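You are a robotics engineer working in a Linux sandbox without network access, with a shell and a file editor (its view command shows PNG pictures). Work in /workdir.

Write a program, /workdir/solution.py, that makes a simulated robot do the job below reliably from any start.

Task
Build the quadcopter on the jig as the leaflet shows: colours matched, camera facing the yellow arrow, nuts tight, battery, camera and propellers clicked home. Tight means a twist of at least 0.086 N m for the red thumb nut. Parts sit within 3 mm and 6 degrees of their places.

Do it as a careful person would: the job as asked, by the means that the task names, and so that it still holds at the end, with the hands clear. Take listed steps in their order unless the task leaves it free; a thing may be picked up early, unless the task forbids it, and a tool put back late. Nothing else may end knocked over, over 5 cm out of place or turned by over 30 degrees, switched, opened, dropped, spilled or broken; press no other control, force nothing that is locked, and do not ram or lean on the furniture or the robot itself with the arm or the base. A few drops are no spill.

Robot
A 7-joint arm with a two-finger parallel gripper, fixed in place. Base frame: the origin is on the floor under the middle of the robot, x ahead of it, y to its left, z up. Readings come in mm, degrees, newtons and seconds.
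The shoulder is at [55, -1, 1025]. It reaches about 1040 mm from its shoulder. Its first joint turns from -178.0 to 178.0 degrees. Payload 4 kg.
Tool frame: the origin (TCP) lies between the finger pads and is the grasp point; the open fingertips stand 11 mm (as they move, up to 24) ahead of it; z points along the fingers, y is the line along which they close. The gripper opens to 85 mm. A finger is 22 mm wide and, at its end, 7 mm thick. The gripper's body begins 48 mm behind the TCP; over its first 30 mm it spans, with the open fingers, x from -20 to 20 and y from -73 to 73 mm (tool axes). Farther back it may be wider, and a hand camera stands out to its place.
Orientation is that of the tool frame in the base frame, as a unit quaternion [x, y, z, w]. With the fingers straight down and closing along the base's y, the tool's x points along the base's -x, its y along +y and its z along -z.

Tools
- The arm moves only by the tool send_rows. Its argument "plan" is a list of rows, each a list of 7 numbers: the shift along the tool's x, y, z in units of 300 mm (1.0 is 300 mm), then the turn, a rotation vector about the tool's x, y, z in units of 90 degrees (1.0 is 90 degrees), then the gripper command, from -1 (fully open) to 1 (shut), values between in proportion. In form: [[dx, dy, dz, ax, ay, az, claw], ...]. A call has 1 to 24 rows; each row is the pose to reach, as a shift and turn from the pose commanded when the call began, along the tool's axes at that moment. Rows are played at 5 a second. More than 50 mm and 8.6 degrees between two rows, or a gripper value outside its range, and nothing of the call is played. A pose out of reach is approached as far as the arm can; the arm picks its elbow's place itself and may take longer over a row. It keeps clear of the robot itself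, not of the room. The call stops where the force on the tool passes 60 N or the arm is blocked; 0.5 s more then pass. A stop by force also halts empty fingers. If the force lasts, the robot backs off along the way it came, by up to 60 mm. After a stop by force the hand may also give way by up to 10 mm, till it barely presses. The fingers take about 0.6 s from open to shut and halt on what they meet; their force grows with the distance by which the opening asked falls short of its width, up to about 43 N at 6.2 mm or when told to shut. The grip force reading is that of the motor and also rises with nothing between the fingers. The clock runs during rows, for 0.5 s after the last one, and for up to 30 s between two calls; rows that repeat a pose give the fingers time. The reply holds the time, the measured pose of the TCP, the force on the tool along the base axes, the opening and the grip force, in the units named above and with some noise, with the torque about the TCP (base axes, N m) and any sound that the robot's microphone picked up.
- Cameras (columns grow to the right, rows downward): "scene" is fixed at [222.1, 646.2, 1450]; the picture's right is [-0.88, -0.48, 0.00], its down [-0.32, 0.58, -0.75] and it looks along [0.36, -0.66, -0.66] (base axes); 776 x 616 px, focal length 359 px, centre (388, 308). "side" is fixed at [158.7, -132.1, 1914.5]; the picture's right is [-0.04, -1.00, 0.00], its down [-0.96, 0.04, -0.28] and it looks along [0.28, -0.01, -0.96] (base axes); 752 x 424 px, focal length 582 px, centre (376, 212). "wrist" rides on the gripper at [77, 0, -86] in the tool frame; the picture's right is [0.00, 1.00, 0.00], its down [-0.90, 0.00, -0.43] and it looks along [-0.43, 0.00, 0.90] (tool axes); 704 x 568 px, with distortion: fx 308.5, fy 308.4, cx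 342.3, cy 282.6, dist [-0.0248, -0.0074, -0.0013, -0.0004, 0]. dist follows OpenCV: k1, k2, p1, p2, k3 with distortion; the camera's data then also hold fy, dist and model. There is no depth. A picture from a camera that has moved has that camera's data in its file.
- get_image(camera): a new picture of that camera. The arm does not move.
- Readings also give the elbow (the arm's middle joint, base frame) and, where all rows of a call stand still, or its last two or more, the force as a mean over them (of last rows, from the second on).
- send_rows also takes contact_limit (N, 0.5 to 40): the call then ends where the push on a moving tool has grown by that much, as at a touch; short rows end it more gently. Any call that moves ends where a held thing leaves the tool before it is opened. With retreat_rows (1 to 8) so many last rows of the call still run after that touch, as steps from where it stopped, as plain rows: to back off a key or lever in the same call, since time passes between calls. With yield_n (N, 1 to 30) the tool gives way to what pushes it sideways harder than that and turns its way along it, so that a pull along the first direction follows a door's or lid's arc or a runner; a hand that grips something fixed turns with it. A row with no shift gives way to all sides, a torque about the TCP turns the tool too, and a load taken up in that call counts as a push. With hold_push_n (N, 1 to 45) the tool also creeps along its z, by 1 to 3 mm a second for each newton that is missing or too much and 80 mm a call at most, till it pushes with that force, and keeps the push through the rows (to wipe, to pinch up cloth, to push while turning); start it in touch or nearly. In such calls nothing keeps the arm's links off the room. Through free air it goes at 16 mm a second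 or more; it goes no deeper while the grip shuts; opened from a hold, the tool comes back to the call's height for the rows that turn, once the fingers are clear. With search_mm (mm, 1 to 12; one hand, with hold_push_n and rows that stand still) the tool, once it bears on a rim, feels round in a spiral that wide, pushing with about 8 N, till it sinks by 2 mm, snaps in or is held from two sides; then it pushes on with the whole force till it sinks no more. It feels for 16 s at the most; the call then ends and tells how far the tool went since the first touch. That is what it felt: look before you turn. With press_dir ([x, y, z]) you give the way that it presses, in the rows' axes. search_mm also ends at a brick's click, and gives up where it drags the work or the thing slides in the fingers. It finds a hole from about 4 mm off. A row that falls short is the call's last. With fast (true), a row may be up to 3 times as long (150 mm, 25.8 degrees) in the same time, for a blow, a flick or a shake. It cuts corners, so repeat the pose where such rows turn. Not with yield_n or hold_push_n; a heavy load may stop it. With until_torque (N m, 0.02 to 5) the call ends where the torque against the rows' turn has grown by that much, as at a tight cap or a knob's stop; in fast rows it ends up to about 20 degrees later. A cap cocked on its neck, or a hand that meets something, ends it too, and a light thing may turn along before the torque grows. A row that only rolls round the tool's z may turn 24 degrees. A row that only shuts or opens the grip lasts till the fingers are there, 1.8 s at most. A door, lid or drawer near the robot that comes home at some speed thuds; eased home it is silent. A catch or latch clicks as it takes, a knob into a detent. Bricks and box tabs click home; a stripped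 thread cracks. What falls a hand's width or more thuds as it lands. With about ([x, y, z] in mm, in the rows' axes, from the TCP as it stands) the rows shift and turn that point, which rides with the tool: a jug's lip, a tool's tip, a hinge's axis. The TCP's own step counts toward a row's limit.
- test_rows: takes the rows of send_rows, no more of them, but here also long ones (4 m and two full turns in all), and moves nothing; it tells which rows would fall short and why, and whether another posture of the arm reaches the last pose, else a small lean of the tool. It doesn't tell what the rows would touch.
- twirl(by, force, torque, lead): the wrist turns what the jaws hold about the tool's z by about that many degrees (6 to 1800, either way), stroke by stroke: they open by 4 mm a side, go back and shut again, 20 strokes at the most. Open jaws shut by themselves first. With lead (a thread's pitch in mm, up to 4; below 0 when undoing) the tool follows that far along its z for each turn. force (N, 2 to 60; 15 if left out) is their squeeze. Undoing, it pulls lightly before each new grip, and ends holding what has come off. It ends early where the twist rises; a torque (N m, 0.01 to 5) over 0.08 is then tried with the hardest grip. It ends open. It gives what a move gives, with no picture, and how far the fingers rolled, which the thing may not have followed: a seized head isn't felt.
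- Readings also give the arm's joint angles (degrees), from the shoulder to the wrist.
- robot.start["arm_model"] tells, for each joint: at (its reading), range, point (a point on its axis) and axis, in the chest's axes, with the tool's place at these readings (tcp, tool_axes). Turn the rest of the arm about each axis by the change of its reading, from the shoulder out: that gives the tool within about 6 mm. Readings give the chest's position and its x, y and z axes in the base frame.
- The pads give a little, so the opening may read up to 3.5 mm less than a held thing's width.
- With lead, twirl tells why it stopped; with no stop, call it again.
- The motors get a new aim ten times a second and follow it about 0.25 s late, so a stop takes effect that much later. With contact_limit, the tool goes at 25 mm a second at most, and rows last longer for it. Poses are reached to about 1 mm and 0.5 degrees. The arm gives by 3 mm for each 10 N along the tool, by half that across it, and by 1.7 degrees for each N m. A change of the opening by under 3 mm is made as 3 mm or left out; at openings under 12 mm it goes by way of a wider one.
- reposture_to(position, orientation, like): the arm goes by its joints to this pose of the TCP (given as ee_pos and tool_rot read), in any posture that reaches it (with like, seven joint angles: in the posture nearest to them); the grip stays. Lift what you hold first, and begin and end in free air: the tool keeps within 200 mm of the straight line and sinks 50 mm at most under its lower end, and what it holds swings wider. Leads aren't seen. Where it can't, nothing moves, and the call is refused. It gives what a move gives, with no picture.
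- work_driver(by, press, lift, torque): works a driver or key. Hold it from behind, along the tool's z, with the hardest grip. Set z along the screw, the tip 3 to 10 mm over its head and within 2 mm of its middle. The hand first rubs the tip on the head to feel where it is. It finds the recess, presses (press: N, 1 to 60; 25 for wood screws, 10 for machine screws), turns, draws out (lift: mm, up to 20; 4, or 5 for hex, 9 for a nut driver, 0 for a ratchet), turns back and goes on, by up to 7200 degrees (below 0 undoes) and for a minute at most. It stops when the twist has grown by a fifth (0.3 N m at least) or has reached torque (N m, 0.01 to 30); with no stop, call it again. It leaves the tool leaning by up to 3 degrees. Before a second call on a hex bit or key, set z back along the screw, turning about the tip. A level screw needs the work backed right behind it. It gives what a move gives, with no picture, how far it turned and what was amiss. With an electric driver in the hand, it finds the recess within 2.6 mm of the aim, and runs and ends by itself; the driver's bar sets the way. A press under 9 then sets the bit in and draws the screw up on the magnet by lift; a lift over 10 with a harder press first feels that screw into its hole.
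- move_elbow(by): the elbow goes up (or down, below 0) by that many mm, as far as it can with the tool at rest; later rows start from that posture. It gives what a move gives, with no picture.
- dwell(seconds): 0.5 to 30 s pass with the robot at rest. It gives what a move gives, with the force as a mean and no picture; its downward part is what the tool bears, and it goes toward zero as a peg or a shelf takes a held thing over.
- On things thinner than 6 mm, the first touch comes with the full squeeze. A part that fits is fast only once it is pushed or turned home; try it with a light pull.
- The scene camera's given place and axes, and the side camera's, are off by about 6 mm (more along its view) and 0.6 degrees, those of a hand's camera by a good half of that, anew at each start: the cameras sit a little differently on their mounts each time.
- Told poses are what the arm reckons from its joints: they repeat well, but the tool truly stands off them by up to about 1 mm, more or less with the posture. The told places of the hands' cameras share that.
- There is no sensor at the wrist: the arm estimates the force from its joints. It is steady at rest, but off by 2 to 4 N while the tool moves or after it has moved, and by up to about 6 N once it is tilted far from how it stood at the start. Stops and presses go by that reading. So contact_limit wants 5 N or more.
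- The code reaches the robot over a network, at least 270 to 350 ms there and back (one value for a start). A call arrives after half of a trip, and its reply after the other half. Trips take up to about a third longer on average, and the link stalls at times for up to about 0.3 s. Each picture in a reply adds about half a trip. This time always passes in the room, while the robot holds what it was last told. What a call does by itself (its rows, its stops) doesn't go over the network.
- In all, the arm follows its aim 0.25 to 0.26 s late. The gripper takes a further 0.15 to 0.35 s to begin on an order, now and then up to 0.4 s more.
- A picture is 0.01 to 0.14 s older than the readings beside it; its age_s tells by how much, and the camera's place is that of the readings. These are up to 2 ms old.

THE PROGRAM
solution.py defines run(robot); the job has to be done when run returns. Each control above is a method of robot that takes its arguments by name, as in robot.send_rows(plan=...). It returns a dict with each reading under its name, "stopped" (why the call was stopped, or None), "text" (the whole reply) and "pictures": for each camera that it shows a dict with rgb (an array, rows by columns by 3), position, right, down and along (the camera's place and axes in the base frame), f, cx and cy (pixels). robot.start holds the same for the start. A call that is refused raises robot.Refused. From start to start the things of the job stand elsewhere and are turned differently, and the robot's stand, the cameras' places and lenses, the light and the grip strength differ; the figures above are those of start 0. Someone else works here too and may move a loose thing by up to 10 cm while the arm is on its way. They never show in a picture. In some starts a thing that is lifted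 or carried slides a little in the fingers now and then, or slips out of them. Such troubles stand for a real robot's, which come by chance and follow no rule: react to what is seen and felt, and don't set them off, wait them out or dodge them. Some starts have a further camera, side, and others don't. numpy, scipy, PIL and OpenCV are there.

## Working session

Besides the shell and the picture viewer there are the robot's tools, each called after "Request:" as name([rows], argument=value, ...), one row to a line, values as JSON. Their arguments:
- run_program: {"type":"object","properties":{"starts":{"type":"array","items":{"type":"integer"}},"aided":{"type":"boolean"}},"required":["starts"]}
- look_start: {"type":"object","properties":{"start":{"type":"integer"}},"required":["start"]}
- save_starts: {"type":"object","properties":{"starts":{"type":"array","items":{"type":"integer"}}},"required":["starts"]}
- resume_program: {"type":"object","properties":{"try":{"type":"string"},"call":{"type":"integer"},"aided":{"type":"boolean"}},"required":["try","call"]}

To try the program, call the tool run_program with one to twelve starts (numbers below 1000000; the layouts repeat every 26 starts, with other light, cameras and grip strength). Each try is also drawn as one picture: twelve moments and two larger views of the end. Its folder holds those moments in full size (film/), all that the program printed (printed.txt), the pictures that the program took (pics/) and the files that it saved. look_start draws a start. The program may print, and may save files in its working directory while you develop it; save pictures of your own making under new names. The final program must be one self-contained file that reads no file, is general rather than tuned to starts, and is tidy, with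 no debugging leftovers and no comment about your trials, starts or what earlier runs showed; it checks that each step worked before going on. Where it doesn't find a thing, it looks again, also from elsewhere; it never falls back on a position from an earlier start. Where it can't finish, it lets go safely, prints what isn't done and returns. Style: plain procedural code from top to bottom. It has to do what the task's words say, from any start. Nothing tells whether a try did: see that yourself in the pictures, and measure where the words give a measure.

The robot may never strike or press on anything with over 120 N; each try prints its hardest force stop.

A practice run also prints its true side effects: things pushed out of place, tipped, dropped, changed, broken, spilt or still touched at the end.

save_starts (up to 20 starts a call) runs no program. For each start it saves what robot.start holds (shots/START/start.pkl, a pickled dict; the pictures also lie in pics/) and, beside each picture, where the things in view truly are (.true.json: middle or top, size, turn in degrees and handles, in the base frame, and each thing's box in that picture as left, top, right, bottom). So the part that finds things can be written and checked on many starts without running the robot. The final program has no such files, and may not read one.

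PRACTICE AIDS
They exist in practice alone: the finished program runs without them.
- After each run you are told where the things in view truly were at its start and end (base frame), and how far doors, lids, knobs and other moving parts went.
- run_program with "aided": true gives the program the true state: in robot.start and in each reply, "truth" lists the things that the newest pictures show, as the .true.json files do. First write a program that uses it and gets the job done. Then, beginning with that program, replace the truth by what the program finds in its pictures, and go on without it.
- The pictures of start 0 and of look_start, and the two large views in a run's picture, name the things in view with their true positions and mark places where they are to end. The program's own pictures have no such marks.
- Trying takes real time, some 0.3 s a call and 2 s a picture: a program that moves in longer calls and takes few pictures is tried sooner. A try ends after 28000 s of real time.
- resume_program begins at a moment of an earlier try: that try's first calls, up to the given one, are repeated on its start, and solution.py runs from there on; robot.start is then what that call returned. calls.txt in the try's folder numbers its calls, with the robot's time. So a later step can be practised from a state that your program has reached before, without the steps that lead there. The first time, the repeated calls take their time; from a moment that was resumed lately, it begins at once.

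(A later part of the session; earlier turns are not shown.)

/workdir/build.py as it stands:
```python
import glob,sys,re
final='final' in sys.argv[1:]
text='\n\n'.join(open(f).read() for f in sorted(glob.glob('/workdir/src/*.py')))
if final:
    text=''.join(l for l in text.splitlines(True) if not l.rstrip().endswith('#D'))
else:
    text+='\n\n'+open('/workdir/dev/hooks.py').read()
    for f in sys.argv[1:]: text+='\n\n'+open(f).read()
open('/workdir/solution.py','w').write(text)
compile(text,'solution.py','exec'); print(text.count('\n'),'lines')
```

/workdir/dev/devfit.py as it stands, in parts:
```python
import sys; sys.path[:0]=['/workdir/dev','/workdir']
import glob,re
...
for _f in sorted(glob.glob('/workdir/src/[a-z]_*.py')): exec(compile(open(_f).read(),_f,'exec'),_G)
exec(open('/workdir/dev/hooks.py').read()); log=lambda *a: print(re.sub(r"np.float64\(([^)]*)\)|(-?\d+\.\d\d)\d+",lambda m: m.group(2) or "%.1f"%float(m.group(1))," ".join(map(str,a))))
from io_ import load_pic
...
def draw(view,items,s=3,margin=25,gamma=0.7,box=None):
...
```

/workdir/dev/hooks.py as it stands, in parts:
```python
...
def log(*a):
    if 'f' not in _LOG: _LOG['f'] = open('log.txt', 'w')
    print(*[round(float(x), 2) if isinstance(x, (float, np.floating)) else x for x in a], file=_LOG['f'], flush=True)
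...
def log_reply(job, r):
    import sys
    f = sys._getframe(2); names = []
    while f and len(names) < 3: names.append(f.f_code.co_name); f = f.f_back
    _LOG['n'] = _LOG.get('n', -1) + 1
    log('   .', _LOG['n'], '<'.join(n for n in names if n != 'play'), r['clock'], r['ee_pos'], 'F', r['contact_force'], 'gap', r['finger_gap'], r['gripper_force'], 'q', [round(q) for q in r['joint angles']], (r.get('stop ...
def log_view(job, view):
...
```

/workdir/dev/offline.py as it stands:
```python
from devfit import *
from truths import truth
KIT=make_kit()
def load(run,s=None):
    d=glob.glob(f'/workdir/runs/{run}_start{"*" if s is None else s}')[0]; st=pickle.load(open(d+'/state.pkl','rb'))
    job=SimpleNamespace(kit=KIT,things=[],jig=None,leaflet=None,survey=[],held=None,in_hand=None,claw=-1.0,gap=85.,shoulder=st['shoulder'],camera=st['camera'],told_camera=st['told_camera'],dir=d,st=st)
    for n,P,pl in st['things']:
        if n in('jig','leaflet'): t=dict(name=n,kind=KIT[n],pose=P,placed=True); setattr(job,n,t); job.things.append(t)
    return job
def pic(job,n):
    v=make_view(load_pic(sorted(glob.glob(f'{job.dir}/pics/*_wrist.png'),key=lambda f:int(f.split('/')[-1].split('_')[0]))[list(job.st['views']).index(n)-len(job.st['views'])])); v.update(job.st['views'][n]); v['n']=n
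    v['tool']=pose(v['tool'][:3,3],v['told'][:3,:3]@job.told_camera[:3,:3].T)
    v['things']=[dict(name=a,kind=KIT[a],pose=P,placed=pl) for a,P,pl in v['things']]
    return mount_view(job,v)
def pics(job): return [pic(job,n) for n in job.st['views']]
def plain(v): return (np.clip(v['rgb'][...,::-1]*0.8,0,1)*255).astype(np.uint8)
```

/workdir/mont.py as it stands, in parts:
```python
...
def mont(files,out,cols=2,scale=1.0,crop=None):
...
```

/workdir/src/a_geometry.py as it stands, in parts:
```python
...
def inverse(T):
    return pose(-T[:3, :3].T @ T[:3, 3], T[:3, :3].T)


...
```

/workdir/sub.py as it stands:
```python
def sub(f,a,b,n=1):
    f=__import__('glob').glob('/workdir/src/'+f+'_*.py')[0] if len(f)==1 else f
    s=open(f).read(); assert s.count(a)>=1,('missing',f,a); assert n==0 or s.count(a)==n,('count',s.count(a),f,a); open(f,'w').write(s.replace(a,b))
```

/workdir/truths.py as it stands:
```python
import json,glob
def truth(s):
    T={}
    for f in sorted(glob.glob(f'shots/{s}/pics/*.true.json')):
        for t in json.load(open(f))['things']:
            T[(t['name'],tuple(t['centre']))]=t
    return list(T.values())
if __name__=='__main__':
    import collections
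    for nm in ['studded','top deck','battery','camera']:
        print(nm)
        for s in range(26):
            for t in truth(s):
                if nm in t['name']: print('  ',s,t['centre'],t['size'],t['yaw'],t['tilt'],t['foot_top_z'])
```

```bash
cd /workdir && cat > dev/lg.py <<'E'
import sys,re,glob
# lg.py RUN START [from to] : whole log between call numbers, else the summary lines
f=glob.glob(f'/workdir/runs/{sys.argv[1]}_start{sys.argv[2]}/log.txt')[0]
a,b=(int(sys.argv[3]),int(sys.argv[4])) if len(sys.argv)>4 else (0,10**9)
full=len(sys.argv)>4 and len(sys.argv)==5; pat=sys.argv[-1] if len(sys.argv) in(4,6) else None
n=0
for l in open(f):
    m=re.match(r'   (\.|pic) (\d+)',l)
    if m: n=int(m.group(2))
    if not a<=n<=b: continue
    l=re.sub(r'array\(|np\.float64\(','',l.strip()); l=re.sub(r' +',' ',l).replace('[ ','[').replace(', ',' ')
    l=re.sub(r'(\.\d)\d+',r'\1',l) if not m and not re.match(r'(in hand|stock|inspect|hover|seated|base)',l) else l
    if m:
        if full or (pat and re.search(pat,l)): print(l[:190])
    elif not pat or re.search(pat,l): print(n,l[:150])
E
python dev/lg.py 017 0 'TROUBLE|twirled|searched|force on the tool pass|heard|blocked'; grep -n 'force' runs/017_start0/log.txt | grep -v 'changed by as' | cut -c1-250
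```

```text
. 84 feel_to<pick_up 169.3 [309.8 -141.1 769.3] F [-2.3 -0.1 1.5] gap 0.0 34.4 q [-29 31 -5 139 39 10 89] stopped in row 3: the force on the tool passed its limit at 174 N (the {'stops so fa
85 TROUBLE the green arm slipped out of the fingers
112 TROUBLE the green arm isn't home
126 TROUBLE the green arm has moved
285 twirled 2162.0 the twist at the wrist rose to the torque asked for
320 twirled 2178.0 the twist at the wrist rose to the torque asked for
349 searched nut [-1.4 0.6 3.8 -0.2 1.0 -0.0]
361 twirled 2168.0 the twist at the wrist rose to the torque asked for
396 twirled 2172.0 the twist at the wrist rose to the torque asked for
. 421 press<click_home<fit_part 1394.9 [472.2 -144.4 809.6] F [-3.6 1.8 13.2] gap 30.0 43.0 q [-24 35 -7 108 7 36 13] {'heard': 'snap' 'stops so far': '1 the hardest at 174 N'}
. 450 press<click_home<fit_part 1445.5 [401.9 -164.2 804.6] F [-2.1 -0.9 20.7] gap 28.4 42.8 q [-52 56 -4 89 -28 78 -24] {'heard': 'snap' 'stops so far': '1 the hardest at 174 N'}
. 478 press<click_home<fit_part 1493.4 [374.5 -59.1 813.6] F [-3.3 3.4 20.6] gap 12.4 43.0 q [-5 24 4 132 4 20 -39] {'heard': 'snap' 'stops so far': '1 the hardest at 174 N'}
. 507 press<click_home<fit_part 1541.8 [375.1 -231.0 812.1] F [-6.1 7.4 33.8] gap 12.4 42.8 q [-55 33 -21 116 12 33 73] {'heard': 'snap' 'stops so far': '1 the hardest at 174 N'}
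. 535 press<click_home<fit_part 1591.2 [545.2 -229.5 811.8] F [-11.3 4.6 34.0] gap 12.0 42.9 q [-21 43 6 89 -5 45 -16] {'heard': 'snap' 'stops so far': '1 the hardest at 174 N'}
. 568 press<click_home<fit_part 1642.5 [543.5 -61.4 812.1] F [-6.4 0.8 22.8] gap 12.4 42.6 q [-21 40 -17 99 11 39 46] {'heard': 'snap' 'stops so far': '1 the hardest at 174 N'}
115:   . 84 feel_to<pick_up 169.3 [309.8, -141.1, 769.3] F [-2.3, -0.1, 1.5] gap 0.0 34.4 q [-29, 31, -5, 139, 39, 10, 89] stopped in row 3: the force on the tool passed its limit at 174 N (the {'stops so far': '1, the hardest at 174 N'}
```

```bash
cd /workdir && python dev/lg.py 017 0 73 130; sed -n 82,86p runs/017_start0/calls.txt; python - <<'E'
from sub import sub
sub('dev/hooks.py',"(r.get('stopped') or '')[:70]","(r.get('stopped') or '').replace('the force on the tool changed by as much as was asked; the commanded pose now lies on the row\\'s line, as far along as the tool got','touch')")
sub('dev/hooks.py',"('stopped','out of reach')","('stopped','out of reach','stops so')")
E
```

```text
. 73 travel<look_from 150.8 [323.0 -81.9 842.9] F [-0.4 0.7 -1.2] gap 85.2 0.0 q [-8 17 11 134 -7 29 -4]
pic 74
. 75 travel<look_from 153.0 [270.0 -177.6 843.8] F [0.0 1.8 -0.3] gap 85.2 0.0 q [-30 17 13 134 -8 30 20]
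pic 76
76 inspect green arm 0.92 ([0.37 0.23 1.86]) [310.08 -139.51 740.51]) [0. -0. 1.]))
76 plan green arm 1.8 1480 ((4 0 2.5) 2.5 5 5 0)
. 77 travel<pick_up 158.8 [305.5 -142.3 809.7] F [-1.0 0.9 -0.5] gap 85.2 0.1 q [-37 23 -14 137 27 20 89]
. 78 travel<pick_up 160.2 [310.0 -137.8 806.5] F [-1.8 0.4 0.5] gap 85.2 0.0 q [-37 24 -16 137 32 19 95]
pic 79
79 hover green arm 0.92 [0.06 0.13 0.03 0. 0. -0.1 ] [-0. 0.52 -0.13 0. 0. 0.02]
. 80 set_gap<pick_up<take 162.7 [310.1 -138.4 805.7] F [-1.5 0.0 -0.2] gap 22.8 0.0 q [-37 24 -15 137 33 19 95]
. 81 move<pick_up 163.7 [309.8 -137.6 804.3] F [-1.3 -0.2 -0.7] gap 22.8 0.1 q [-36 25 -15 137 33 19 94]
. 82 feel_to<pick_up 166.4 [311.1 -141.0 765.8] F [-1.6 1.6 0.3] gap 22.8 0.0 q [-28 32 -3 139 40 8 88]
. 83 set_gap<pick_up<take 168.0 [310.6 -141.0 767.4] F [-2.1 1.4 5.8] gap 14.0 42.9 q [-28 31 -4 139 40 9 88]
83 grip green arm -0.4 14.0 13.8 [0.0 -0.2 1.1 0.0 0.0 0.0]
. 84 feel_to<pick_up 169.3 [309.8 -141.1 769.3] F [-2.3 -0.1 1.5] gap 0.0 34.4 q [-29 31 -5 139 39 10 89] stopped in row 3: the force on the tool passed its limit at 174 N (the {'stops so fa
. 85 check_hold<feel_to 171.1 [310.3 -140.9 769.3] F [-1.6 0.9 0.3] gap 0.0 34.5 q [-29 31 -4 139 40 10 89] {'stops so far': '1 the hardest at 174 N'}
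85 TROUBLE the green arm slipped out of the fingers
. 86 recover<fit_part 172.3 [309.4 -136.3 824.6] F [-1.1 0.8 -1.1] gap 0.0 34.0 q [-41 21 -20 136 30 24 97] {'stops so far': '1 the hardest at 174 N'}
. 87 set_gap<look_at<inspect 174.2 [309.1 -135.8 824.1] F [-1.2 0.7 -0.7] gap 85.2 0.0 q [-41 21 -20 136 30 24 98] {'stops so far': '1 the hardest at 174 N'}
. 88 travel<look_from 178.6 [274.8 -173.1 843.1] F [-1.2 1.3 -0.5] gap 85.2 0.1 q [-34 17 6 134 -2 28 26] {'stops so far': '1 the hardest at 174 N'}
. 89 travel<look_from 180.0 [270.7 -177.4 845.2] F [-0.2 0.8 -0.9] gap 85.2 0.0 q [-33 16 9 134 -5 30 17] {'stops so far': '1 the hardest at 174 N'}
pic 90
. 91 travel<look_from 182.3 [324.1 -80.6 843.9] F [-0.7 0.6 -1.1] gap 85.2 0.1 q [-11 17 7 134 -4 29 -7] {'stops so far': '1 the hardest at 174 N'}
pic 92
92 inspect green arm 0.9 ([9.87 2.09 -0.75]) [319.67 -136.69 739.26]) [0. -0. 1.]))
92 plan green arm 2.2 1475 ((44.0 0 17.9) 2.5 0 0 0)
. 93 travel<pick_up 188.5 [324.9 -180.7 815.3] F [-0.6 1.1 -0.9] gap 85.2 0.0 q [-49 27 -18 127 17 28 84] {'stops so far': '1 the hardest at 174 N'}
pic 94
94 hover green arm 0.84 [0. -0.13 0.02 -0. -0. 0.03] [0.05 -0.16 0.11 0. 0. 0.03]
. 95 set_gap<pick_up<take 190.8 [325.0 -180.7 815.6] F [-0.6 1.0 -0.9] gap 37.6 0.1 q [-49 27 -18 128 17 28 84] {'stops so far': '1 the hardest at 174 N'}
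. 96 move<pick_up 191.8 [325.0 -180.8 814.0] F [-0.6 0.4 -1.1] gap 37.6 0.0 q [-49 27 -18 128 18 28 84] {'stops so far': '1 the hardest at 174 N'}
. 97 feel_to<pick_up 194.6 [325.1 -180.3 776.0] F [-1.0 0.3 -0.7] gap 37.6 0.0 q [-45 33 -14 129 21 20 80] {'stops so far': '1 the hardest at 174 N'}
. 98 set_gap<pick_up<take 196.0 [324.9 -180.3 776.1] F [-1.0 0.2 -0.2] gap 28.0 43.0 q [-45 33 -14 129 21 20 80] {'stops so far': '1 the hardest at 174 N'}
98 grip green arm 0.0 28.0 28 [-0.3 0.3 0.1 0.1 0.0 0.2]
. 99 feel_to<pick_up 197.6 [325.5 -181.1 790.2] F [-1.1 0.9 -1.8] gap 28.0 42.7 q [-46 30 -16 129 20 23 82] {'stops so far': '1 the hardest at 174 N'}
. 100 move<pick_up 198.6 [324.8 -180.8 806.1] F [-1.5 1.5 -1.3] gap 28.0 42.7 q [-48 28 -18 128 19 26 83] {'stops so far': '1 the hardest at 174 N'}
. 101 travel<line_up 203.1 [370.4 -73.5 836.3] F [-0.9 1.4 -0.6] gap 28.0 42.9 q [-2 22 14 128 -10 32 -35] {'stops so far': '1 the hardest at 174 N'}
. 102 travel<line_up 204.5 [375.4 -61.1 827.4] F [-0.8 1.1 -0.3] gap 28.0 42.7 q [3 24 18 128 -14 30 -48] {'stops so far': '1 the hardest at 174 N'}
pic 103
103 in hand green arm 0.18 [0.03 0.01 0. -0. -0. 0. ]
103 in hand green arm 0.44 [1.98 0.06 1.41 -0.1 -12.18 0.71]
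103 base plate 0.66 [0.22 0.71 0.01 0. -0. 0.01]
. 104 move<lower_onto 206.3 [373.8 -54.9 820.4] F [-0.7 1.8 -0.7] gap 28.0 42.8 q [25 26 31 133 -4 21 -68] {'stops so far': '1 the hardest at 174 N'}
. 105 feel_to<lower_onto 208.5 [373.9 -54.2 801.2] F [-1.8 1.5 -0.8] gap 28.0 43.1 q [23 29 29 134 -5 16 -67] stopped in row 6: the force on the tool changed by as much as was aske {'stops s
105 lowered green arm [0. 0.4 1.8 -0.3 -0.0 -0.1 ]
. 106 set_gap<let_go<fit_part 209.9 [373.9 -54.2 801.2] F [-1.5 1.4 -0.4] gap 37.2 0.1 q [23 29 29 134 -5 16 -67] {'stops so far': '1 the hardest at 174 N'}
. 107 move<let_go 210.9 [371.6 -46.4 841.0] F [-0.5 1.3 -0.8] gap 37.2 0.2 q [31 22 35 133 -2 25 -70] {'stops so far': '1 the hardest at 174 N'}
. 108 set_gap<look_at<sits 212.7 [371.6 -46.5 840.5] F [-0.7 1.4 -1.0] gap 85.2 0.0 q [31 22 35 133 -2 25 -70] {'stops so far': '1 the hardest at 174 N'}
. 109 travel<look_from 215.9 [383.8 -27.0 840.1] F [-1.5 0.0 -0.6] gap 85.2 0.1 q [1 17 4 137 4 14 -16] {'stops so far': '1 the hardest at 174 N'}
pic 110
. 111 travel<look_from 218.2 [354.8 -133.5 840.0] F [-0.7 1.9 -0.4] gap 85.2 0.0 q [-34 18 -9 137 1 14 11] {'stops so far': '1 the hardest at 174 N'}
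pic 112
112 seated green arm 0.41 [-1.07 2.94 2.14 -0. 0. 0.52] [-0.13 0.71 0. -0. -0. -0.03]
112 TROUBLE the green arm isn't home
. 113 recover<fit_part 219.8 [354.7 -133.3 840.1] F [-0.7 1.9 -0.6] gap 85.2 0.1 q [-34 18 -9 137 1 14 11] {'stops so far': '1 the hardest at 174 N'}
. 114 set_gap<look_at<inspect 220.8 [354.7 -133.3 840.0] F [-0.8 1.8 -0.8] gap 85.2 0.1 q [-34 18 -9 137 1 14 11] {'stops so far': '1 the hardest at 174 N'}
. 115 travel<look_from 222.2 [356.3 -130.8 863.3] F [-0.7 1.4 -0.9] gap 85.2 0.1 q [-35 14 -10 135 0 20 11] {'stops so far': '1 the hardest at 174 N'}
pic 116
. 117 travel<look_from 224.5 [384.3 -24.1 862.2] F [-0.8 1.1 -0.2] gap 85.2 0.0 q [-4 14 -2 135 9 20 -21] {'stops so far': '1 the hardest at 174 N'}
pic 118
118 inspect green arm 0.41 ([-0.06 0.03 -0.83]) [405.54 -89.06 763.37]) [0. -0. 1.]))
. 119 set_gap<look_at<inspect 227.0 [384.3 -24.3 862.3] F [-0.7 0.9 -0.2] gap 85.2 0.0 q [-4 14 -2 135 9 20 -21] {'stops so far': '1 the hardest at 174 N'}
. 120 travel<look_from 230.2 [330.0 -64.8 853.7] F [-0.8 1.4 -0.4] gap 85.2 0.0 q [-34 12 -23 143 21 15 47] {'stops so far': '1 the hardest at 174 N'}
pic 121
. 122 travel<look_from 232.4 [418.0 -126.7 875.9] F [-0.7 0.5 -0.4] gap 85.2 0.1 q [-42 19 -26 124 17 27 58] {'stops so far': '1 the hardest at 174 N'}
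. 123 travel<look_from<look_at 233.5 [417.9 -126.6 876.0] F [-0.7 0.6 -0.2] gap 85.2 0.1 q [-42 19 -26 124 17 27 58] {'stops so far': '1 the hardest at 174 N'}
pic 124
124 inspect green arm 0.51 ([-0.8  -3.66 5.31]) [404.8  -92.75 769.51]) [-0.11 0.06 0.99]))
124 plan green arm 0.3 1498 ((4 0 2.5) 2.5 7 0 0)
. 125 travel<pick_up 240.0 [395.3 -85.4 832.2] F [-0.8 0.9 -0.9] gap 85.2 0.1 q [-7 22 8 130 -4 22 -31] {'stops so far': '1 the hardest at 174 N'}
pic 126
126 hover green arm 0.53 [1.01 0.1 3.8 -4.26 -1.11 1.39] [-0.16 0.11 0.01 -0. 0. 0.06]
126 TROUBLE the green arm has moved
. 127 recover<fit_part 241.6 [395.4 -85.5 832.4] F [-0.7 0.8 -1.3] gap 85.2 0.0 q [-7 22 8 130 -4 22 -31] {'stops so far': '1 the hardest at 174 N'}
. 128 set_gap<look_at<inspect 242.6 [395.4 -85.5 832.4] F [-0.6 0.8 -1.4] gap 85.2 0.1 q [-7 22 8 130 -4 22 -31] {'stops so far': '1 the hardest at 174 N'}
. 129 travel<look_from 245.0 [384.0 -28.3 868.6] F [-0.9 0.8 -1.0] gap 85.2 0.1 q [-1 13 2 135 7 21 -18] {'stops so far': '1 the hardest at 174 N'}
pic 130
82 166.4 s send_rows
83 168.0 s send_rows
84 169.3 s send_rows
85 171.1 s dwell
86 172.3 s send_rows
```

```bash
cd /workdir && python - <<'E'
from sub import sub
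sub('dev/lg.py',"    if m:\n        if full","    l=re.sub(r\"\\{'stops so.*|the force on the tool changed by.*\",'',l)\n    if m:\n        if full")
E
python dev/lg.py 017 1 'TROUBLE|^grip .*arm|plan .*(arm|cam)|check_hold|twirled|searched' | head -60
```

```text
95 plan green arm 1.7 1489 ((44.0 0 17.9) 2.5 0 0 0)
101 grip green arm -0.4 27.2 28 [0.2 -0.1 -0.1 -0.1 0.1 -0.0]
119 plan orange arm 2.2 1473 ((44.0 0 17.9) 2.5 0 0 0)
125 grip orange arm -0.2 27.9 28 [-0.4 -0.3 0.2 0.0 -0.1 -0.1]
. 129 check_hold<travel 250.8 [296.1 416.1 857.0] F [0.5 1.2 0.1] gap 0.0 34.6 q [47 37 -20 95 15 51 81]
129 TROUBLE the orange arm slipped out of the fingers
135 plan orange arm 1.8 1481 ((4 0 2.5) 2.5 0 0 0)
141 grip orange arm -0.0 14.1 13.8 [-0.6 -0.2 0.3 0. -0. 0.0]
167 plan green arm 1.4 1488 ((4 0 2.5) 2.5 0 0 0)
174 grip green arm 0.2 14.1 13.8 [-0.0 -0.4 0.1 0.1 -0.0 -0.0]
. 177 check_hold<move 331.8 [142.5 427.2 795.2] F [2.3 1.4 0.5] gap 0.0 36.4 q [68 38 -16 107 17 36 52]
177 TROUBLE the green arm slipped out of the fingers
183 plan green arm 1.6 1483 ((4 0 2.5) 2.5 0 0 0)
189 grip green arm 0.0 14.1 13.8 [-0.1 -0.2 0.2 0.2 0.1 0.1]
209 plan orange arm 3.9 1489 ((44.0 0 17.9) 2.5 10 10 0)
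215 grip orange arm -0.2 27.9 28 [-0.0 -0.2 0.3 0.1 0.1 0.1]
286 twirled 2162.0 the twist at the wrist rose to the torque asked for
321 twirled 2171.0 the twist at the wrist rose to the torque asked for
372 twirled 2137.0 the twist at the wrist rose to the torque asked for
401 searched nut [-0.5 -0.6 3.1 -0.9 0.3 0.0]
413 twirled 2171.0 the twist at the wrist rose to the torque asked for
451 plan camera inf 1500 None
451 plan camera inf 1500 None
451 plan camera inf 1500 None
451 plan camera inf 1500 None
451 plan camera 0.5 1378 ((0 4.1 5.1) 2.5 0 0 0)
471 plan camera inf 1500 None
471 plan camera inf 1500 None
471 plan camera inf 1500 None
471 plan camera inf 1500 None
471 plan camera 0.5 1439 ((0 4.1 5.1) 2.5 0 0 0)
491 plan camera inf 1500 None
491 plan camera inf 1500 None
491 plan camera inf 1500 None
491 plan camera inf 1500 None
491 plan camera 0.5 1439 ((0 4.1 5.1) 2.5 0 0 0)
510 plan camera inf 1500 None
510 plan camera inf 1500 None
510 plan camera inf 1500 None
510 plan camera inf 1500 None
510 plan camera 0.5 1439 ((0 4.1 5.1) 2.5 0 0 0)
530 plan camera inf 1500 None
530 plan camera inf 1500 None
530 plan camera inf 1500 None
530 plan camera inf 1500 None
530 plan camera 0.5 1439 ((0 4.1 5.1) 2.5 0 0 0)
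550 plan camera inf 1500 None
550 plan camera inf 1500 None
550 plan camera inf 1500 None
550 plan camera inf 1500 None
550 plan camera 0.5 1439 ((0 4.1 5.1) 2.5 0 0 0)
569 plan camera inf 1500 None
569 plan camera inf 1500 None
569 plan camera inf 1500 None
569 plan camera inf 1500 None
569 plan camera 0.5 1439 ((0 4.1 5.1) 2.5 0 0 0)
589 plan camera inf 1500 None
589 plan camera inf 1500 None
589 plan camera inf 1500 None
589 plan camera inf 1500 None
```

```bash
cd /workdir && python dev/lg.py 017 15 'TROUBLE|nut|check_hold|twirled|searched' | grep -v -E 'in hand|hover|^[0-9]+ grip' | head -60
```

```text
41 stock nut 0.99 [396.83 114.92 746.51]
41 stock nut 0.99 [288.84 245.67 747.59]
41 stock nut 0.98 [716.3 320.71 745.67]
41 stock nut 0.94 [530.33 8.01 755.09]
122 searched orange arm [-2.0 0.1 1.3 -0.7 0.4 -0.7]
166 inspect nut 0.84 ([0.18 -0.24 0.29]) [530.51 7.77 755.38]) [-0. -0. 1.]))
166 plan nut 0.0 694 ((0 0 2.3) 2.5 0 0 0)
180 TROUBLE the nut was in the way
235 inspect nut 0.93 ([0.06 0.26 1.38]) [396.89 114.87 746.59]) [0. 0. 1.]))
235 plan nut 0.9 858 ((0 0 2.3) 2.5 0 0 0)
247 lowered nut [0.3 0.4 4.0 -0.0 -0.0 -0.0]
259 twirled 2177.0 the twist at the wrist rose to the torque asked for
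265 seated nut 0.74 [-0.02 1.29 0.01 0. -0. -0.04] [0. 1.19 0. -0. -0. -0. ]
270 inspect nut 1.0 ([0.92 0.46 0.49]) [650.93 117.31 745.92]) [-0. 0. 1.]))
270 plan nut 0.9 952 ((0 0 2.3) 2.5 0 0 0)
282 lowered nut [-0.6 -0.8 4.1 0.0 -0.1 -0.1]
294 twirled 2177.0 the twist at the wrist rose to the torque asked for
300 seated nut 0.74 [-0.39 0.78 -0.41 0. -0. -0.37] [-0.32 0.69 -0. -0. 0. -0. ]
305 inspect nut 0.95 ([0.5  -0.13 0.68]) [288.92 245.53 746.66]) [0. 0. -1.]))
305 plan nut inf 1500 None
305 plan nut inf 1500 None
305 plan nut inf 1500 None
305 plan nut inf 1500 None
305 plan nut inf 1500 None
305 plan nut inf 1500 None
305 plan nut 0.0 198 ((0 0 2.3) 2.5 0 0 0)
324 inspect nut 1.0 ([0.83 0.44 -0.9 ]) [410.13 195.13 746.36]) [0. -0. -1.]))
324 plan nut inf 1500 None
324 plan nut inf 1500 None
324 plan nut inf 1500 None
324 plan nut inf 1500 None
324 plan nut inf 1500 None
324 plan nut inf 1500 None
324 plan nut 0.0 196 ((0 0 2.3) 2.5 0 0 0)
344 inspect nut 0.99 ([1.63 0.18 -1.87]) [464.79 243.24 746.86]) [0. 0. -1.]))
344 plan nut inf 1500 None
344 plan nut inf 1500 None
344 plan nut inf 1500 None
344 plan nut inf 1500 None
344 plan nut inf 1500 None
344 plan nut inf 1500 None
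344 plan nut 0.0 198 ((0 0 2.3) 2.5 0 0 0)
364 inspect nut 0.99 ([0.5  0.42 -3.21]) [446.29 219.44 746.15]) [-0. -0. -1.]))
364 plan nut inf 1500 None
364 plan nut inf 1500 None
364 plan nut inf 1500 None
364 plan nut inf 1500 None
364 plan nut inf 1500 None
364 plan nut inf 1500 None
364 plan nut 0.2 198 ((0 0 2.3) 2.5 0 0 0)
384 inspect nut 0.99 ([0.62 0.26 -3.24]) [446.46 213.53 745.74]) [0. 0. -1.]))
384 plan nut inf 1500 None
384 plan nut inf 1500 None
384 plan nut inf 1500 None
384 plan nut inf 1500 None
384 plan nut inf 1500 None
384 plan nut inf 1500 None
384 plan nut 0.2 198 ((0 0 2.3) 2.5 0 0 0)
404 inspect nut 1.0 ([0.88 0.55 -1.37]) [650.5  117.3  745.65]) [0. 0. -1.]))
404 plan nut inf 1500 None
```

```bash
cd /workdir && python dev/lg.py 017 24 0 330 'TROUBLE|plan|^grip|in hand|base|lowered|seated|check_hold|twirled|searched|calib' | head -70
```

```text
. 41 travel<look_from<calibrate 73.6 [498.9 286.0 880.4] F [0.2 -0.2 -1.5] gap 85.0 0.1 q [22 40 -19 84 14 59 50]
. 44 travel<look_from<calibrate 78.8 [507.8 292.8 880.6] F [0.1 0.0 -0.7] gap 85.0 0.0 q [23 41 -18 81 13 60 116]
45 calibration 0.8 [0.9 -1.4 -0.0 -0.0 -0. 0.2 1.7 0.5 -5.4 0.2 -0.1 -0.2 ] [0.1 0.3 0.1 0.0 0.0 0.0]
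51 plan plate 0.8 1498 ((0 0 1.5) 2.5 16 0 0)
58 grip plate 0.1 49.3 50.3 [0.4 -0.0 0.4 0.0 0.2 -0.2]
62 in hand plate 0.8 [0.19 0.08 -0.01 0. -0.01 0.05]
62 in hand plate 0.82 [0.33 0.11 -0.45 0.13 -0.05 0.08]
62 base jig 0.6 [-0.08 0.49 -0.01 0. 0. 0.04]
64 lowered plate [0.0 -0.3 -0.1 0.1 -0.1 0.2]
71 seated plate 0.72 [0.68 0.36 0.28 0.01 0. 0.29] [0.69 0.29 0. -0. -0. 0.29]
76 plan green arm 1.6 1481 ((4 0 2.5) 2.5 0 0 0)
83 grip green arm 0.3 14.0 13.8 [0.5 0.2 0.6 0.0 0.1 0.1 ]
87 in hand green arm 0.66 [0.01 -0.07 -0. -0. -0. -0.04]
87 in hand green arm 0.71 [0.49 0.04 -0.62 0.01 -1.6 -0.27]
87 base plate 0.88 [-0.55 0.06 0.01 -0. 0. -0.01]
89 lowered green arm [0.3 -0.0 0.0 0.0 -0.0 -0.1]
96 seated green arm 0.59 [-0.35 -0.32 0.04 0.01 0. 0.2 ] [-0.36 -0.33 0. -0. 0. 0.2 ]
101 plan orange arm 2.1 1468 ((4 0 2.5) 2.5 0 0 0)
107 grip orange arm -0.1 14.0 13.8 [-0.3 -0.1 0.1 0.0 -0.1 0.0]
113 in hand orange arm 0.56 [0.02 0.06 0. 0. -0.01 0.01]
113 in hand orange arm 0.7 [-0.31 -0. -1.64 0.01 -2.05 0.12]
113 base plate 0.76 [-0.05 -0.07 -0. 0. -0. -0. ]
115 lowered orange arm [-0.2 0.4 3.8 -0.0 0.1 -0.2]
118 in hand orange arm 0.67 [0.02 0.03 0. 0. -0.01 0.01]
118 in hand orange arm 0.77 [-0.12 -0.02 -2.07 0.05 -2.25 0.06]
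118 base plate 0.46 [-0.1 -0.1 -0. 0. -0. 0. ]
120 lowered orange arm [0.1 -0.2 7.2 0.2 -0.0 0.2]
122 searched orange arm [-2.1 0.4 3.2 -0.7 -0.9 0.6]
125 in hand orange arm 0.3 [0.11 -0. 0. 0. -0. 0. ]
125 in hand orange arm 0.78 [0.34 0. 0.75 -0.12 -2.53 -0.03]
125 base plate 0.0 [0. 0. 0. -0. 0. 0.]
127 lowered orange arm [-2.0 -1.5 21.4 0.3 0.4 0.3]
128 searched orange arm [-7.4 -0.9 7.7 -0.7 0.7 -0.7]
131 in hand orange arm 0.55 [0.1 0.02 0. -0. -0.01 -0. ]
131 in hand orange arm 0.76 [0.11 -0.07 -1.25 -0.06 -2.88 -0.12]
131 base plate 0.0 [0. 0. 0. 0. 0. 0.]
133 lowered orange arm [0.9 -0.2 17.4 0.2 0.0 0.2]
134 searched orange arm [-2.4 1.8 5.9 3.1 0.3 0.6 ]
135 TROUBLE the orange arm doesn't go in
137 in hand orange arm 0.53 [0.17 -0.01 0.01 -0. -0.02 0.01]
137 in hand orange arm 0.77 [0.16 -0.04 0.26 -0.08 -1.11 0.01]
148 plan orange arm 2.1 1487 ((4 0 2.5) 2.5 0 0 0)
155 grip orange arm -0.2 14.0 13.8 [0.1 0.2 0.3 0. -0. 0.0]
160 in hand orange arm 0.3 [0.08 0.02 0. -0. -0.01 -0. ]
160 in hand orange arm 0.66 [0.22 0.01 -1.01 -0.05 -4.62 0.06]
160 base plate 0.0 [0. -0. -0. -0. 0. -0.]
162 lowered orange arm [-0.9 0.1 3.2 0.1 -0.2 0.1]
165 in hand orange arm 0.75 [0.08 -0. 0. -0. -0.02 0. ]
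165 in hand orange arm 0.83 [0.24 -0.03 -1.16 -0.01 -0.97 0.08]
165 base plate 0.17 [0.07 0.05 0. -0. 0. -0. ]
167 lowered orange arm [0.3 0.4 4.9 0.0 0.1 0. ]
168 searched orange arm [-0.7 -3.0 2.5 1.0 -0.8 -2.7]
171 in hand orange arm 0.77 [0.11 -0.05 0.01 0. -0.03 -0.03]
171 in hand orange arm 0.78 [0.15 0.02 -0.14 0.05 -0.66 -0.22]
171 base plate 0.19 [0.09 0.09 0. -0. 0. 0. ]
173 lowered orange arm [-0.0 0.3 6.3 0.2 0.0 -0.0]
174 searched orange arm [-0.3 -2.7 2.0 -0.4 -0.3 -3.0]
177 in hand orange arm 0.53 [0.09 -0.03 0. 0. -0.01 -0.02]
177 in hand orange arm 0.75 [0.16 0.05 -1.64 0.05 -3.12 -0.09]
177 base plate 0.08 [0.03 0.03 0. -0. 0. 0. ]
179 lowered orange arm [0.1 -0.1 10.6 0.2 -0.1 0.1]
180 searched orange arm [-0.2 -3.7 3.8 1.9 -0.6 -3.1]
181 TROUBLE the orange arm doesn't go in
183 in hand orange arm 0.76 [0.09 -0.01 0.01 -0. -0.03 -0.02]
183 in hand orange arm 0.8 [0. 0.01 0.32 0.04 -0.43 -0.03]
. 185 check_hold<move 390.1 [77.1 550.4 783.0] F [-1.3 -0.6 -1.1] gap 0.0 35.2 q [99 54 16 73 -10 62 -143]
193 plan orange arm 1.2 1488 ((4 0 2.5) 2.5 0 0 0)
200 grip orange arm -0.1 14.0 13.8 [0.2 0.5 -0.2 -0.0 -0.2 -0.2]
204 in hand orange arm 0.21 [-0.01 0.07 -0. 0. -0. 0.01]
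204 in hand orange arm 0.28 [3.81 0.1 -3.08 0.01 -2.88 0.15]
```

```bash
cd /workdir && cat > dev/show.py <<'E'
# show.py RUN START n1 n2 ... : pictures with the believed outlines -> view/a.png
import sys; sys.path.insert(0,'/workdir/dev')
from offline import *
job=load(sys.argv[1],sys.argv[2]); a=sys.argv[3:]; raw='raw' in a; box=None; cols=3
for x in a:
    if x.startswith('box='): box=tuple(map(int,x[4:].split(',')))
    if x.startswith('c='): cols=int(x[2:])
ims=[]
for n in [int(x) for x in a if x.isdigit()]:
    v=pic(job,n); cam=inverse(v['pose'])
    items=[(t['kind']['shape'],cam@t['pose']) for t in v['things'] if t['pose'] is not None and t['name'] not in('jig','leaflet') and not (t['name']==v['held'] and not t['placed']) and np.linalg.norm((cam@t['pose'])[:3,3])<300]
    if v['held']: items.append((KIT[v['held']]['shape'],inverse(job.camera)@v['in_hand']))
    b=box or (0,0,704,568)
    im=draw(v,[] if raw else items,1300/cols/(b[2]-b[0]),box=b); cv2.putText(im,str(n),(4,16),0,0.6,(0,0,255),2); ims.append(im)
mont(ims,'view/a.png',cols)
E
python dev/show.py 017 24 113 118 125 131 box=130,40,560,470 c=2
```

```text
(no output)
```

View /workdir/view/a.png

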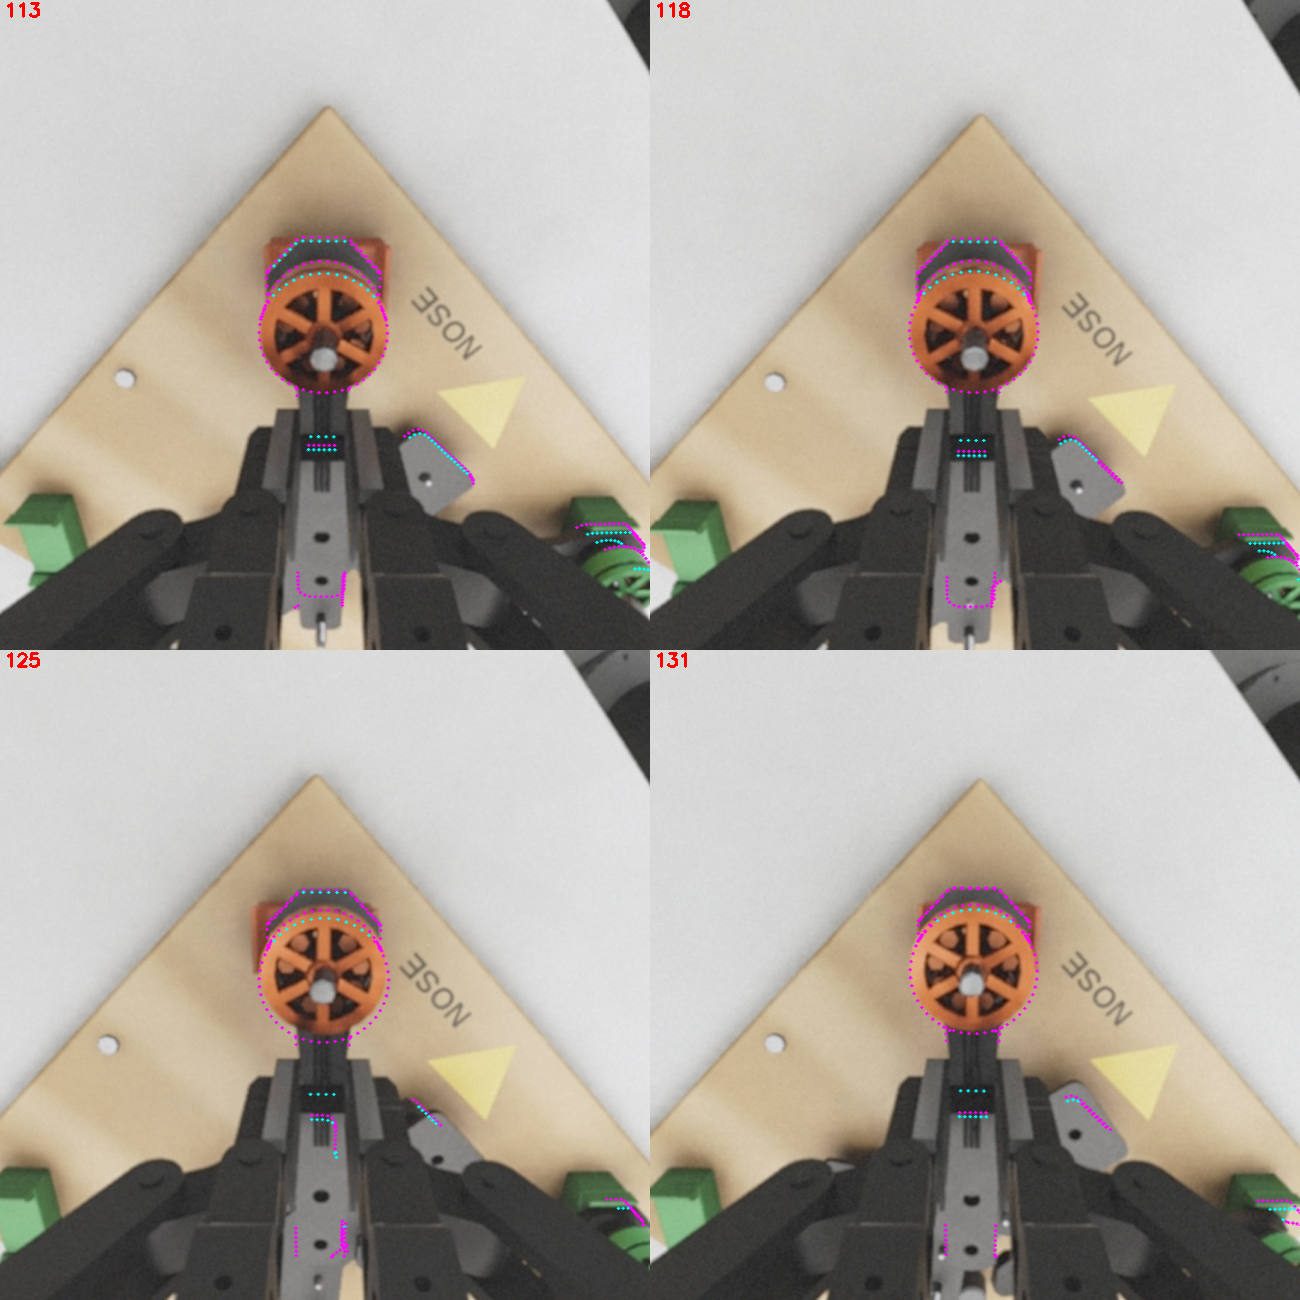

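```bash
cd /workdir && cat > dev/inh.py <<'E'
import re,sys,glob,numpy as np
for f in sorted(glob.glob(f'/workdir/runs/{sys.argv[1]}_start*/log.txt')):
    L=open(f).read().split('\n'); out=[]; n=0; first=False
    for i,l in enumerate(L):
        m=re.match(r'   pic (\d+)',l)
        if m: n=int(m.group(1))
        if l.startswith('grip'): first=True
        if l.startswith('in hand') and L[i+1].startswith('in hand') and first:
            first=False
            a=re.match(r'in hand (.*?) ([\d.]+) \[(.*)\]',l); b=re.match(r'in hand (.*?) ([\d.]+) \[(.*)\]',L[i+1]); x=np.array(b.group(3).split(),float)
            out.append('%s%d %s %.2f>%.2f (%.1f %.1f %.0f)'%('*' if float(b.group(2))>float(a.group(2))+0.08 else '',n,a.group(1).replace('green ','g').replace('orange ','o')[:5],float(a.group(2)),float(b.group(2)),x[0],x[2],x[4]))
    print(f.split('/')[3],' | '.join(out[:22]))
E
python dev/inh.py 017; python dev/lg.py 017 1 125 129; python dev/lg.py 017 1 173 177
```

```text
017_start0 62 plate 0.80>0.80 (-0.1 -0.4 0) | *103 garm 0.18>0.44 (2.0 1.4 -12) | 142 garm 0.52>0.52 (-0.0 -0.3 1) | 166 oarm 0.49>0.55 (-0.8 -1.0 -0) | 192 garm 0.79>0.81 (0.1 -0.3 0) | 219 oarm 0.57>0.62 (-0.3 1.4 1) | 247 deck 0.55>0.54 (0.1 0.1 0) | 271 nut 0.96>1.00 (-0.8 0.8 1) | 306 nut 0.73>0.77 (-0.2 0.4 -0) | *341 nut 0.38>0.95 (-1.2 0.6 1) | *382 nut 0.26>0.91 (-1.0 0.3 2) | *418 batte 0.48>0.59 (-0.5 0.1 -1) | 446 camer 0.36>0.39 (1.1 -2.4 2) | 474 gprop 0.71>0.72 (-0.1 0.1 -1) | *502 oprop 0.41>0.92 (0.6 -0.8 0) | *530 gprop 0.39>0.59 (-0.1 -0.5 2) | 559 oprop 0.88>0.89 (0.2 -0.4 0)
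017_start1 61 plate 0.89>0.91 (0.4 -0.0 -0) | 80 plate 0.82>0.84 (0.3 -0.6 -0) | 105 garm 0.52>0.56 (-0.4 -0.3 -1) | *147 oarm 0.66>0.76 (-0.3 -2.8 -3) | 194 garm 0.53>0.54 (0.4 0.1 1) | *219 oarm 0.29>0.81 (2.0 -1.5 -2) | 247 deck 0.47>0.50 (-0.0 -0.4 -0) | *272 nut 0.87>0.96 (-0.9 0.9 1) | *307 nut 0.52>0.74 (-0.6 0.6 -1) | *342 nut 0.50>0.74 (-0.2 1.6 -4) | *361 nut 0.78>0.91 (-0.7 1.4 1) | *393 nut 0.27>0.95 (-0.9 0.2 1) | *434 batte 0.26>0.62 (-0.3 -0.9 0) | *462 camer 0.23>0.94 (0.9 1.8 -1) | *481 camer 0.77>0.96 (1.0 -1.5 -0) | *501 camer 0.66>0.80 (1.1 -1.2 -2) | *520 camer 0.66>0.91 (0.4 -0.6 -3) | *540 camer 0.79>0.91 (0.2 -1.2 -3) | 560 camer 0.89>0.93 (0.6 -1.6 -3) | *579 camer 0.61>0.93 (0.2 -1.2 -3) | *599 camer 0.74>0.93 (0.9 -1.2 -3) | *618 camer 0.74>0.96 (0.7 -0.7 -3)
017_start15 59 plate 0.74>0.74 (0.1 -0.4 0) | 84 garm 0.70>0.70 (0.2 -0.2 -0) | *112 oarm 0.63>0.79 (0.3 -1.9 -2) | 147 garm 0.56>0.56 (-0.4 -1.2 -1) | *176 nut 0.43>0.96 (-1.8 1.5 2) | 197 oarm 0.56>0.57 (0.1 -2.6 -2) | 221 deck 0.53>0.51 (-0.3 0.1 -0) | *245 nut 0.81>1.00 (-0.7 0.5 2) | *280 nut 0.61>0.70 (-0.8 0.5 1) | *315 nut 0.56>0.92 (-0.9 -0.3 -4) | *334 nut 0.54>0.92 (-0.6 -0.4 -4) | *354 nut 0.56>0.92 (-0.5 -0.5 -4) | *374 nut 0.39>0.92 (-0.5 -0.8 -4) | *394 nut 0.48>0.92 (-0.7 -0.6 -4) | *414 nut 0.29>0.96 (-0.6 -0.9 -4) | *434 nut 0.84>0.96 (-0.5 -0.2 -4) | *454 nut 0.38>1.00 (-0.2 -1.2 -4) | *474 nut 0.75>1.00 (-0.3 -0.6 -4) | *493 nut 0.25>0.96 (-0.5 -0.9 -3) | *513 nut 0.58>0.96 (-0.2 -0.7 -4) | *533 nut 0.58>0.96 (-0.5 -0.4 -4)
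017_start24 62 plate 0.80>0.82 (0.3 -0.5 -0) | 87 garm 0.66>0.71 (0.5 -0.6 -2) | *113 oarm 0.56>0.70 (-0.3 -1.6 -2) | *160 oarm 0.30>0.66 (0.2 -1.0 -5) | 204 oarm 0.21>0.28 (3.8 -3.1 -3) | 235 oarm 0.24>0.32 (0.5 -0.6 -2) | 271 oarm 0.24>0.25 (2.3 -1.7 -3) | *302 garm 0.33>0.84 (-0.1 0.7 -4) | 329 oarm 0.56>0.59 (0.4 -0.6 -0) | 353 deck 0.47>0.47 (0.5 0.1 0) | *398 deck 0.36>0.47 (0.4 -1.0 -1) | *444 deck 0.28>0.42 (-0.2 3.6 1) | 490 deck 0.39>0.46 (0.6 -0.6 -1) | *537 deck 0.39>0.50 (0.2 -0.8 -1) | 584 deck 0.48>0.50 (0.4 0.1 -1) | 630 deck 0.45>0.49 (0.2 -0.6 -1) | 676 deck 0.43>0.49 (0.3 -0.5 -1) | 744 deck 0.45>0.50 (0.1 -0.2 -0) | 790 deck 0.44>0.48 (0.2 -0.3 -1) | *836 deck 0.41>0.51 (-0.2 -0.5 -1)
. 125 set_gap<pick_up<take 244.8 [290.2 422.7 776.6] F [1.9 0.6 1.0] gap 27.9 48.9 q [50 44 -17 98 19 40 81]
125 grip orange arm -0.2 27.9 28 [-0.4 -0.3 0.2 0.0 -0.1 -0.1]
. 126 feel_to<pick_up 246.4 [290.7 423.1 790.6] F [1.2 1.3 -0.9] gap 27.9 48.8 q [50 43 -18 98 19 42 82]
. 127 move<pick_up 247.4 [290.5 422.9 806.5] F [2.1 0.2 0.4] gap 27.9 48.9 q [49 42 -19 97 18 44 82]
. 128 travel<line_up 248.9 [296.3 416.0 856.9] F [0.1 1.1 -0.2] gap 0.0 34.8 q [47 37 -20 95 15 51 81] stopped in row 3: the held thing left the tool; the commanded pose is
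. 129 check_hold<travel 250.8 [296.1 416.1 857.0] F [0.5 1.2 0.1] gap 0.0 34.6 q [47 37 -20 95 15 51 81]
129 TROUBLE the orange arm slipped out of the fingers
. 173 feel_to<pick_up 325.8 [142.6 427.3 765.2] F [0.9 0.2 1.4] gap 23.2 0.0 q [69 42 -14 108 18 32 51]
. 174 set_gap<pick_up<take 327.2 [142.3 427.0 765.1] F [1.6 -0.3 1.5] gap 14.1 48.6 q [69 42 -14 108 18 32 51]
174 grip green arm 0.2 14.1 13.8 [-0.0 -0.4 0.1 0.1 -0.0 -0.0]
. 175 feel_to<pick_up 328.9 [142.5 427.3 779.1] F [2.0 0.7 0.2] gap 14.1 48.7 q [69 40 -15 108 18 34 51]
. 176 move<pick_up 329.9 [142.7 427.1 795.5] F [2.2 1.5 0.4] gap 10.8 2.5 q [68 38 -16 107 17 37 52]
. 177 check_hold<move 331.8 [142.5 427.2 795.2] F [2.3 1.4 0.5] gap 0.0 36.4 q [68 38 -16 107 17 36 52]
177 TROUBLE the green arm slipped out of the fingers
```

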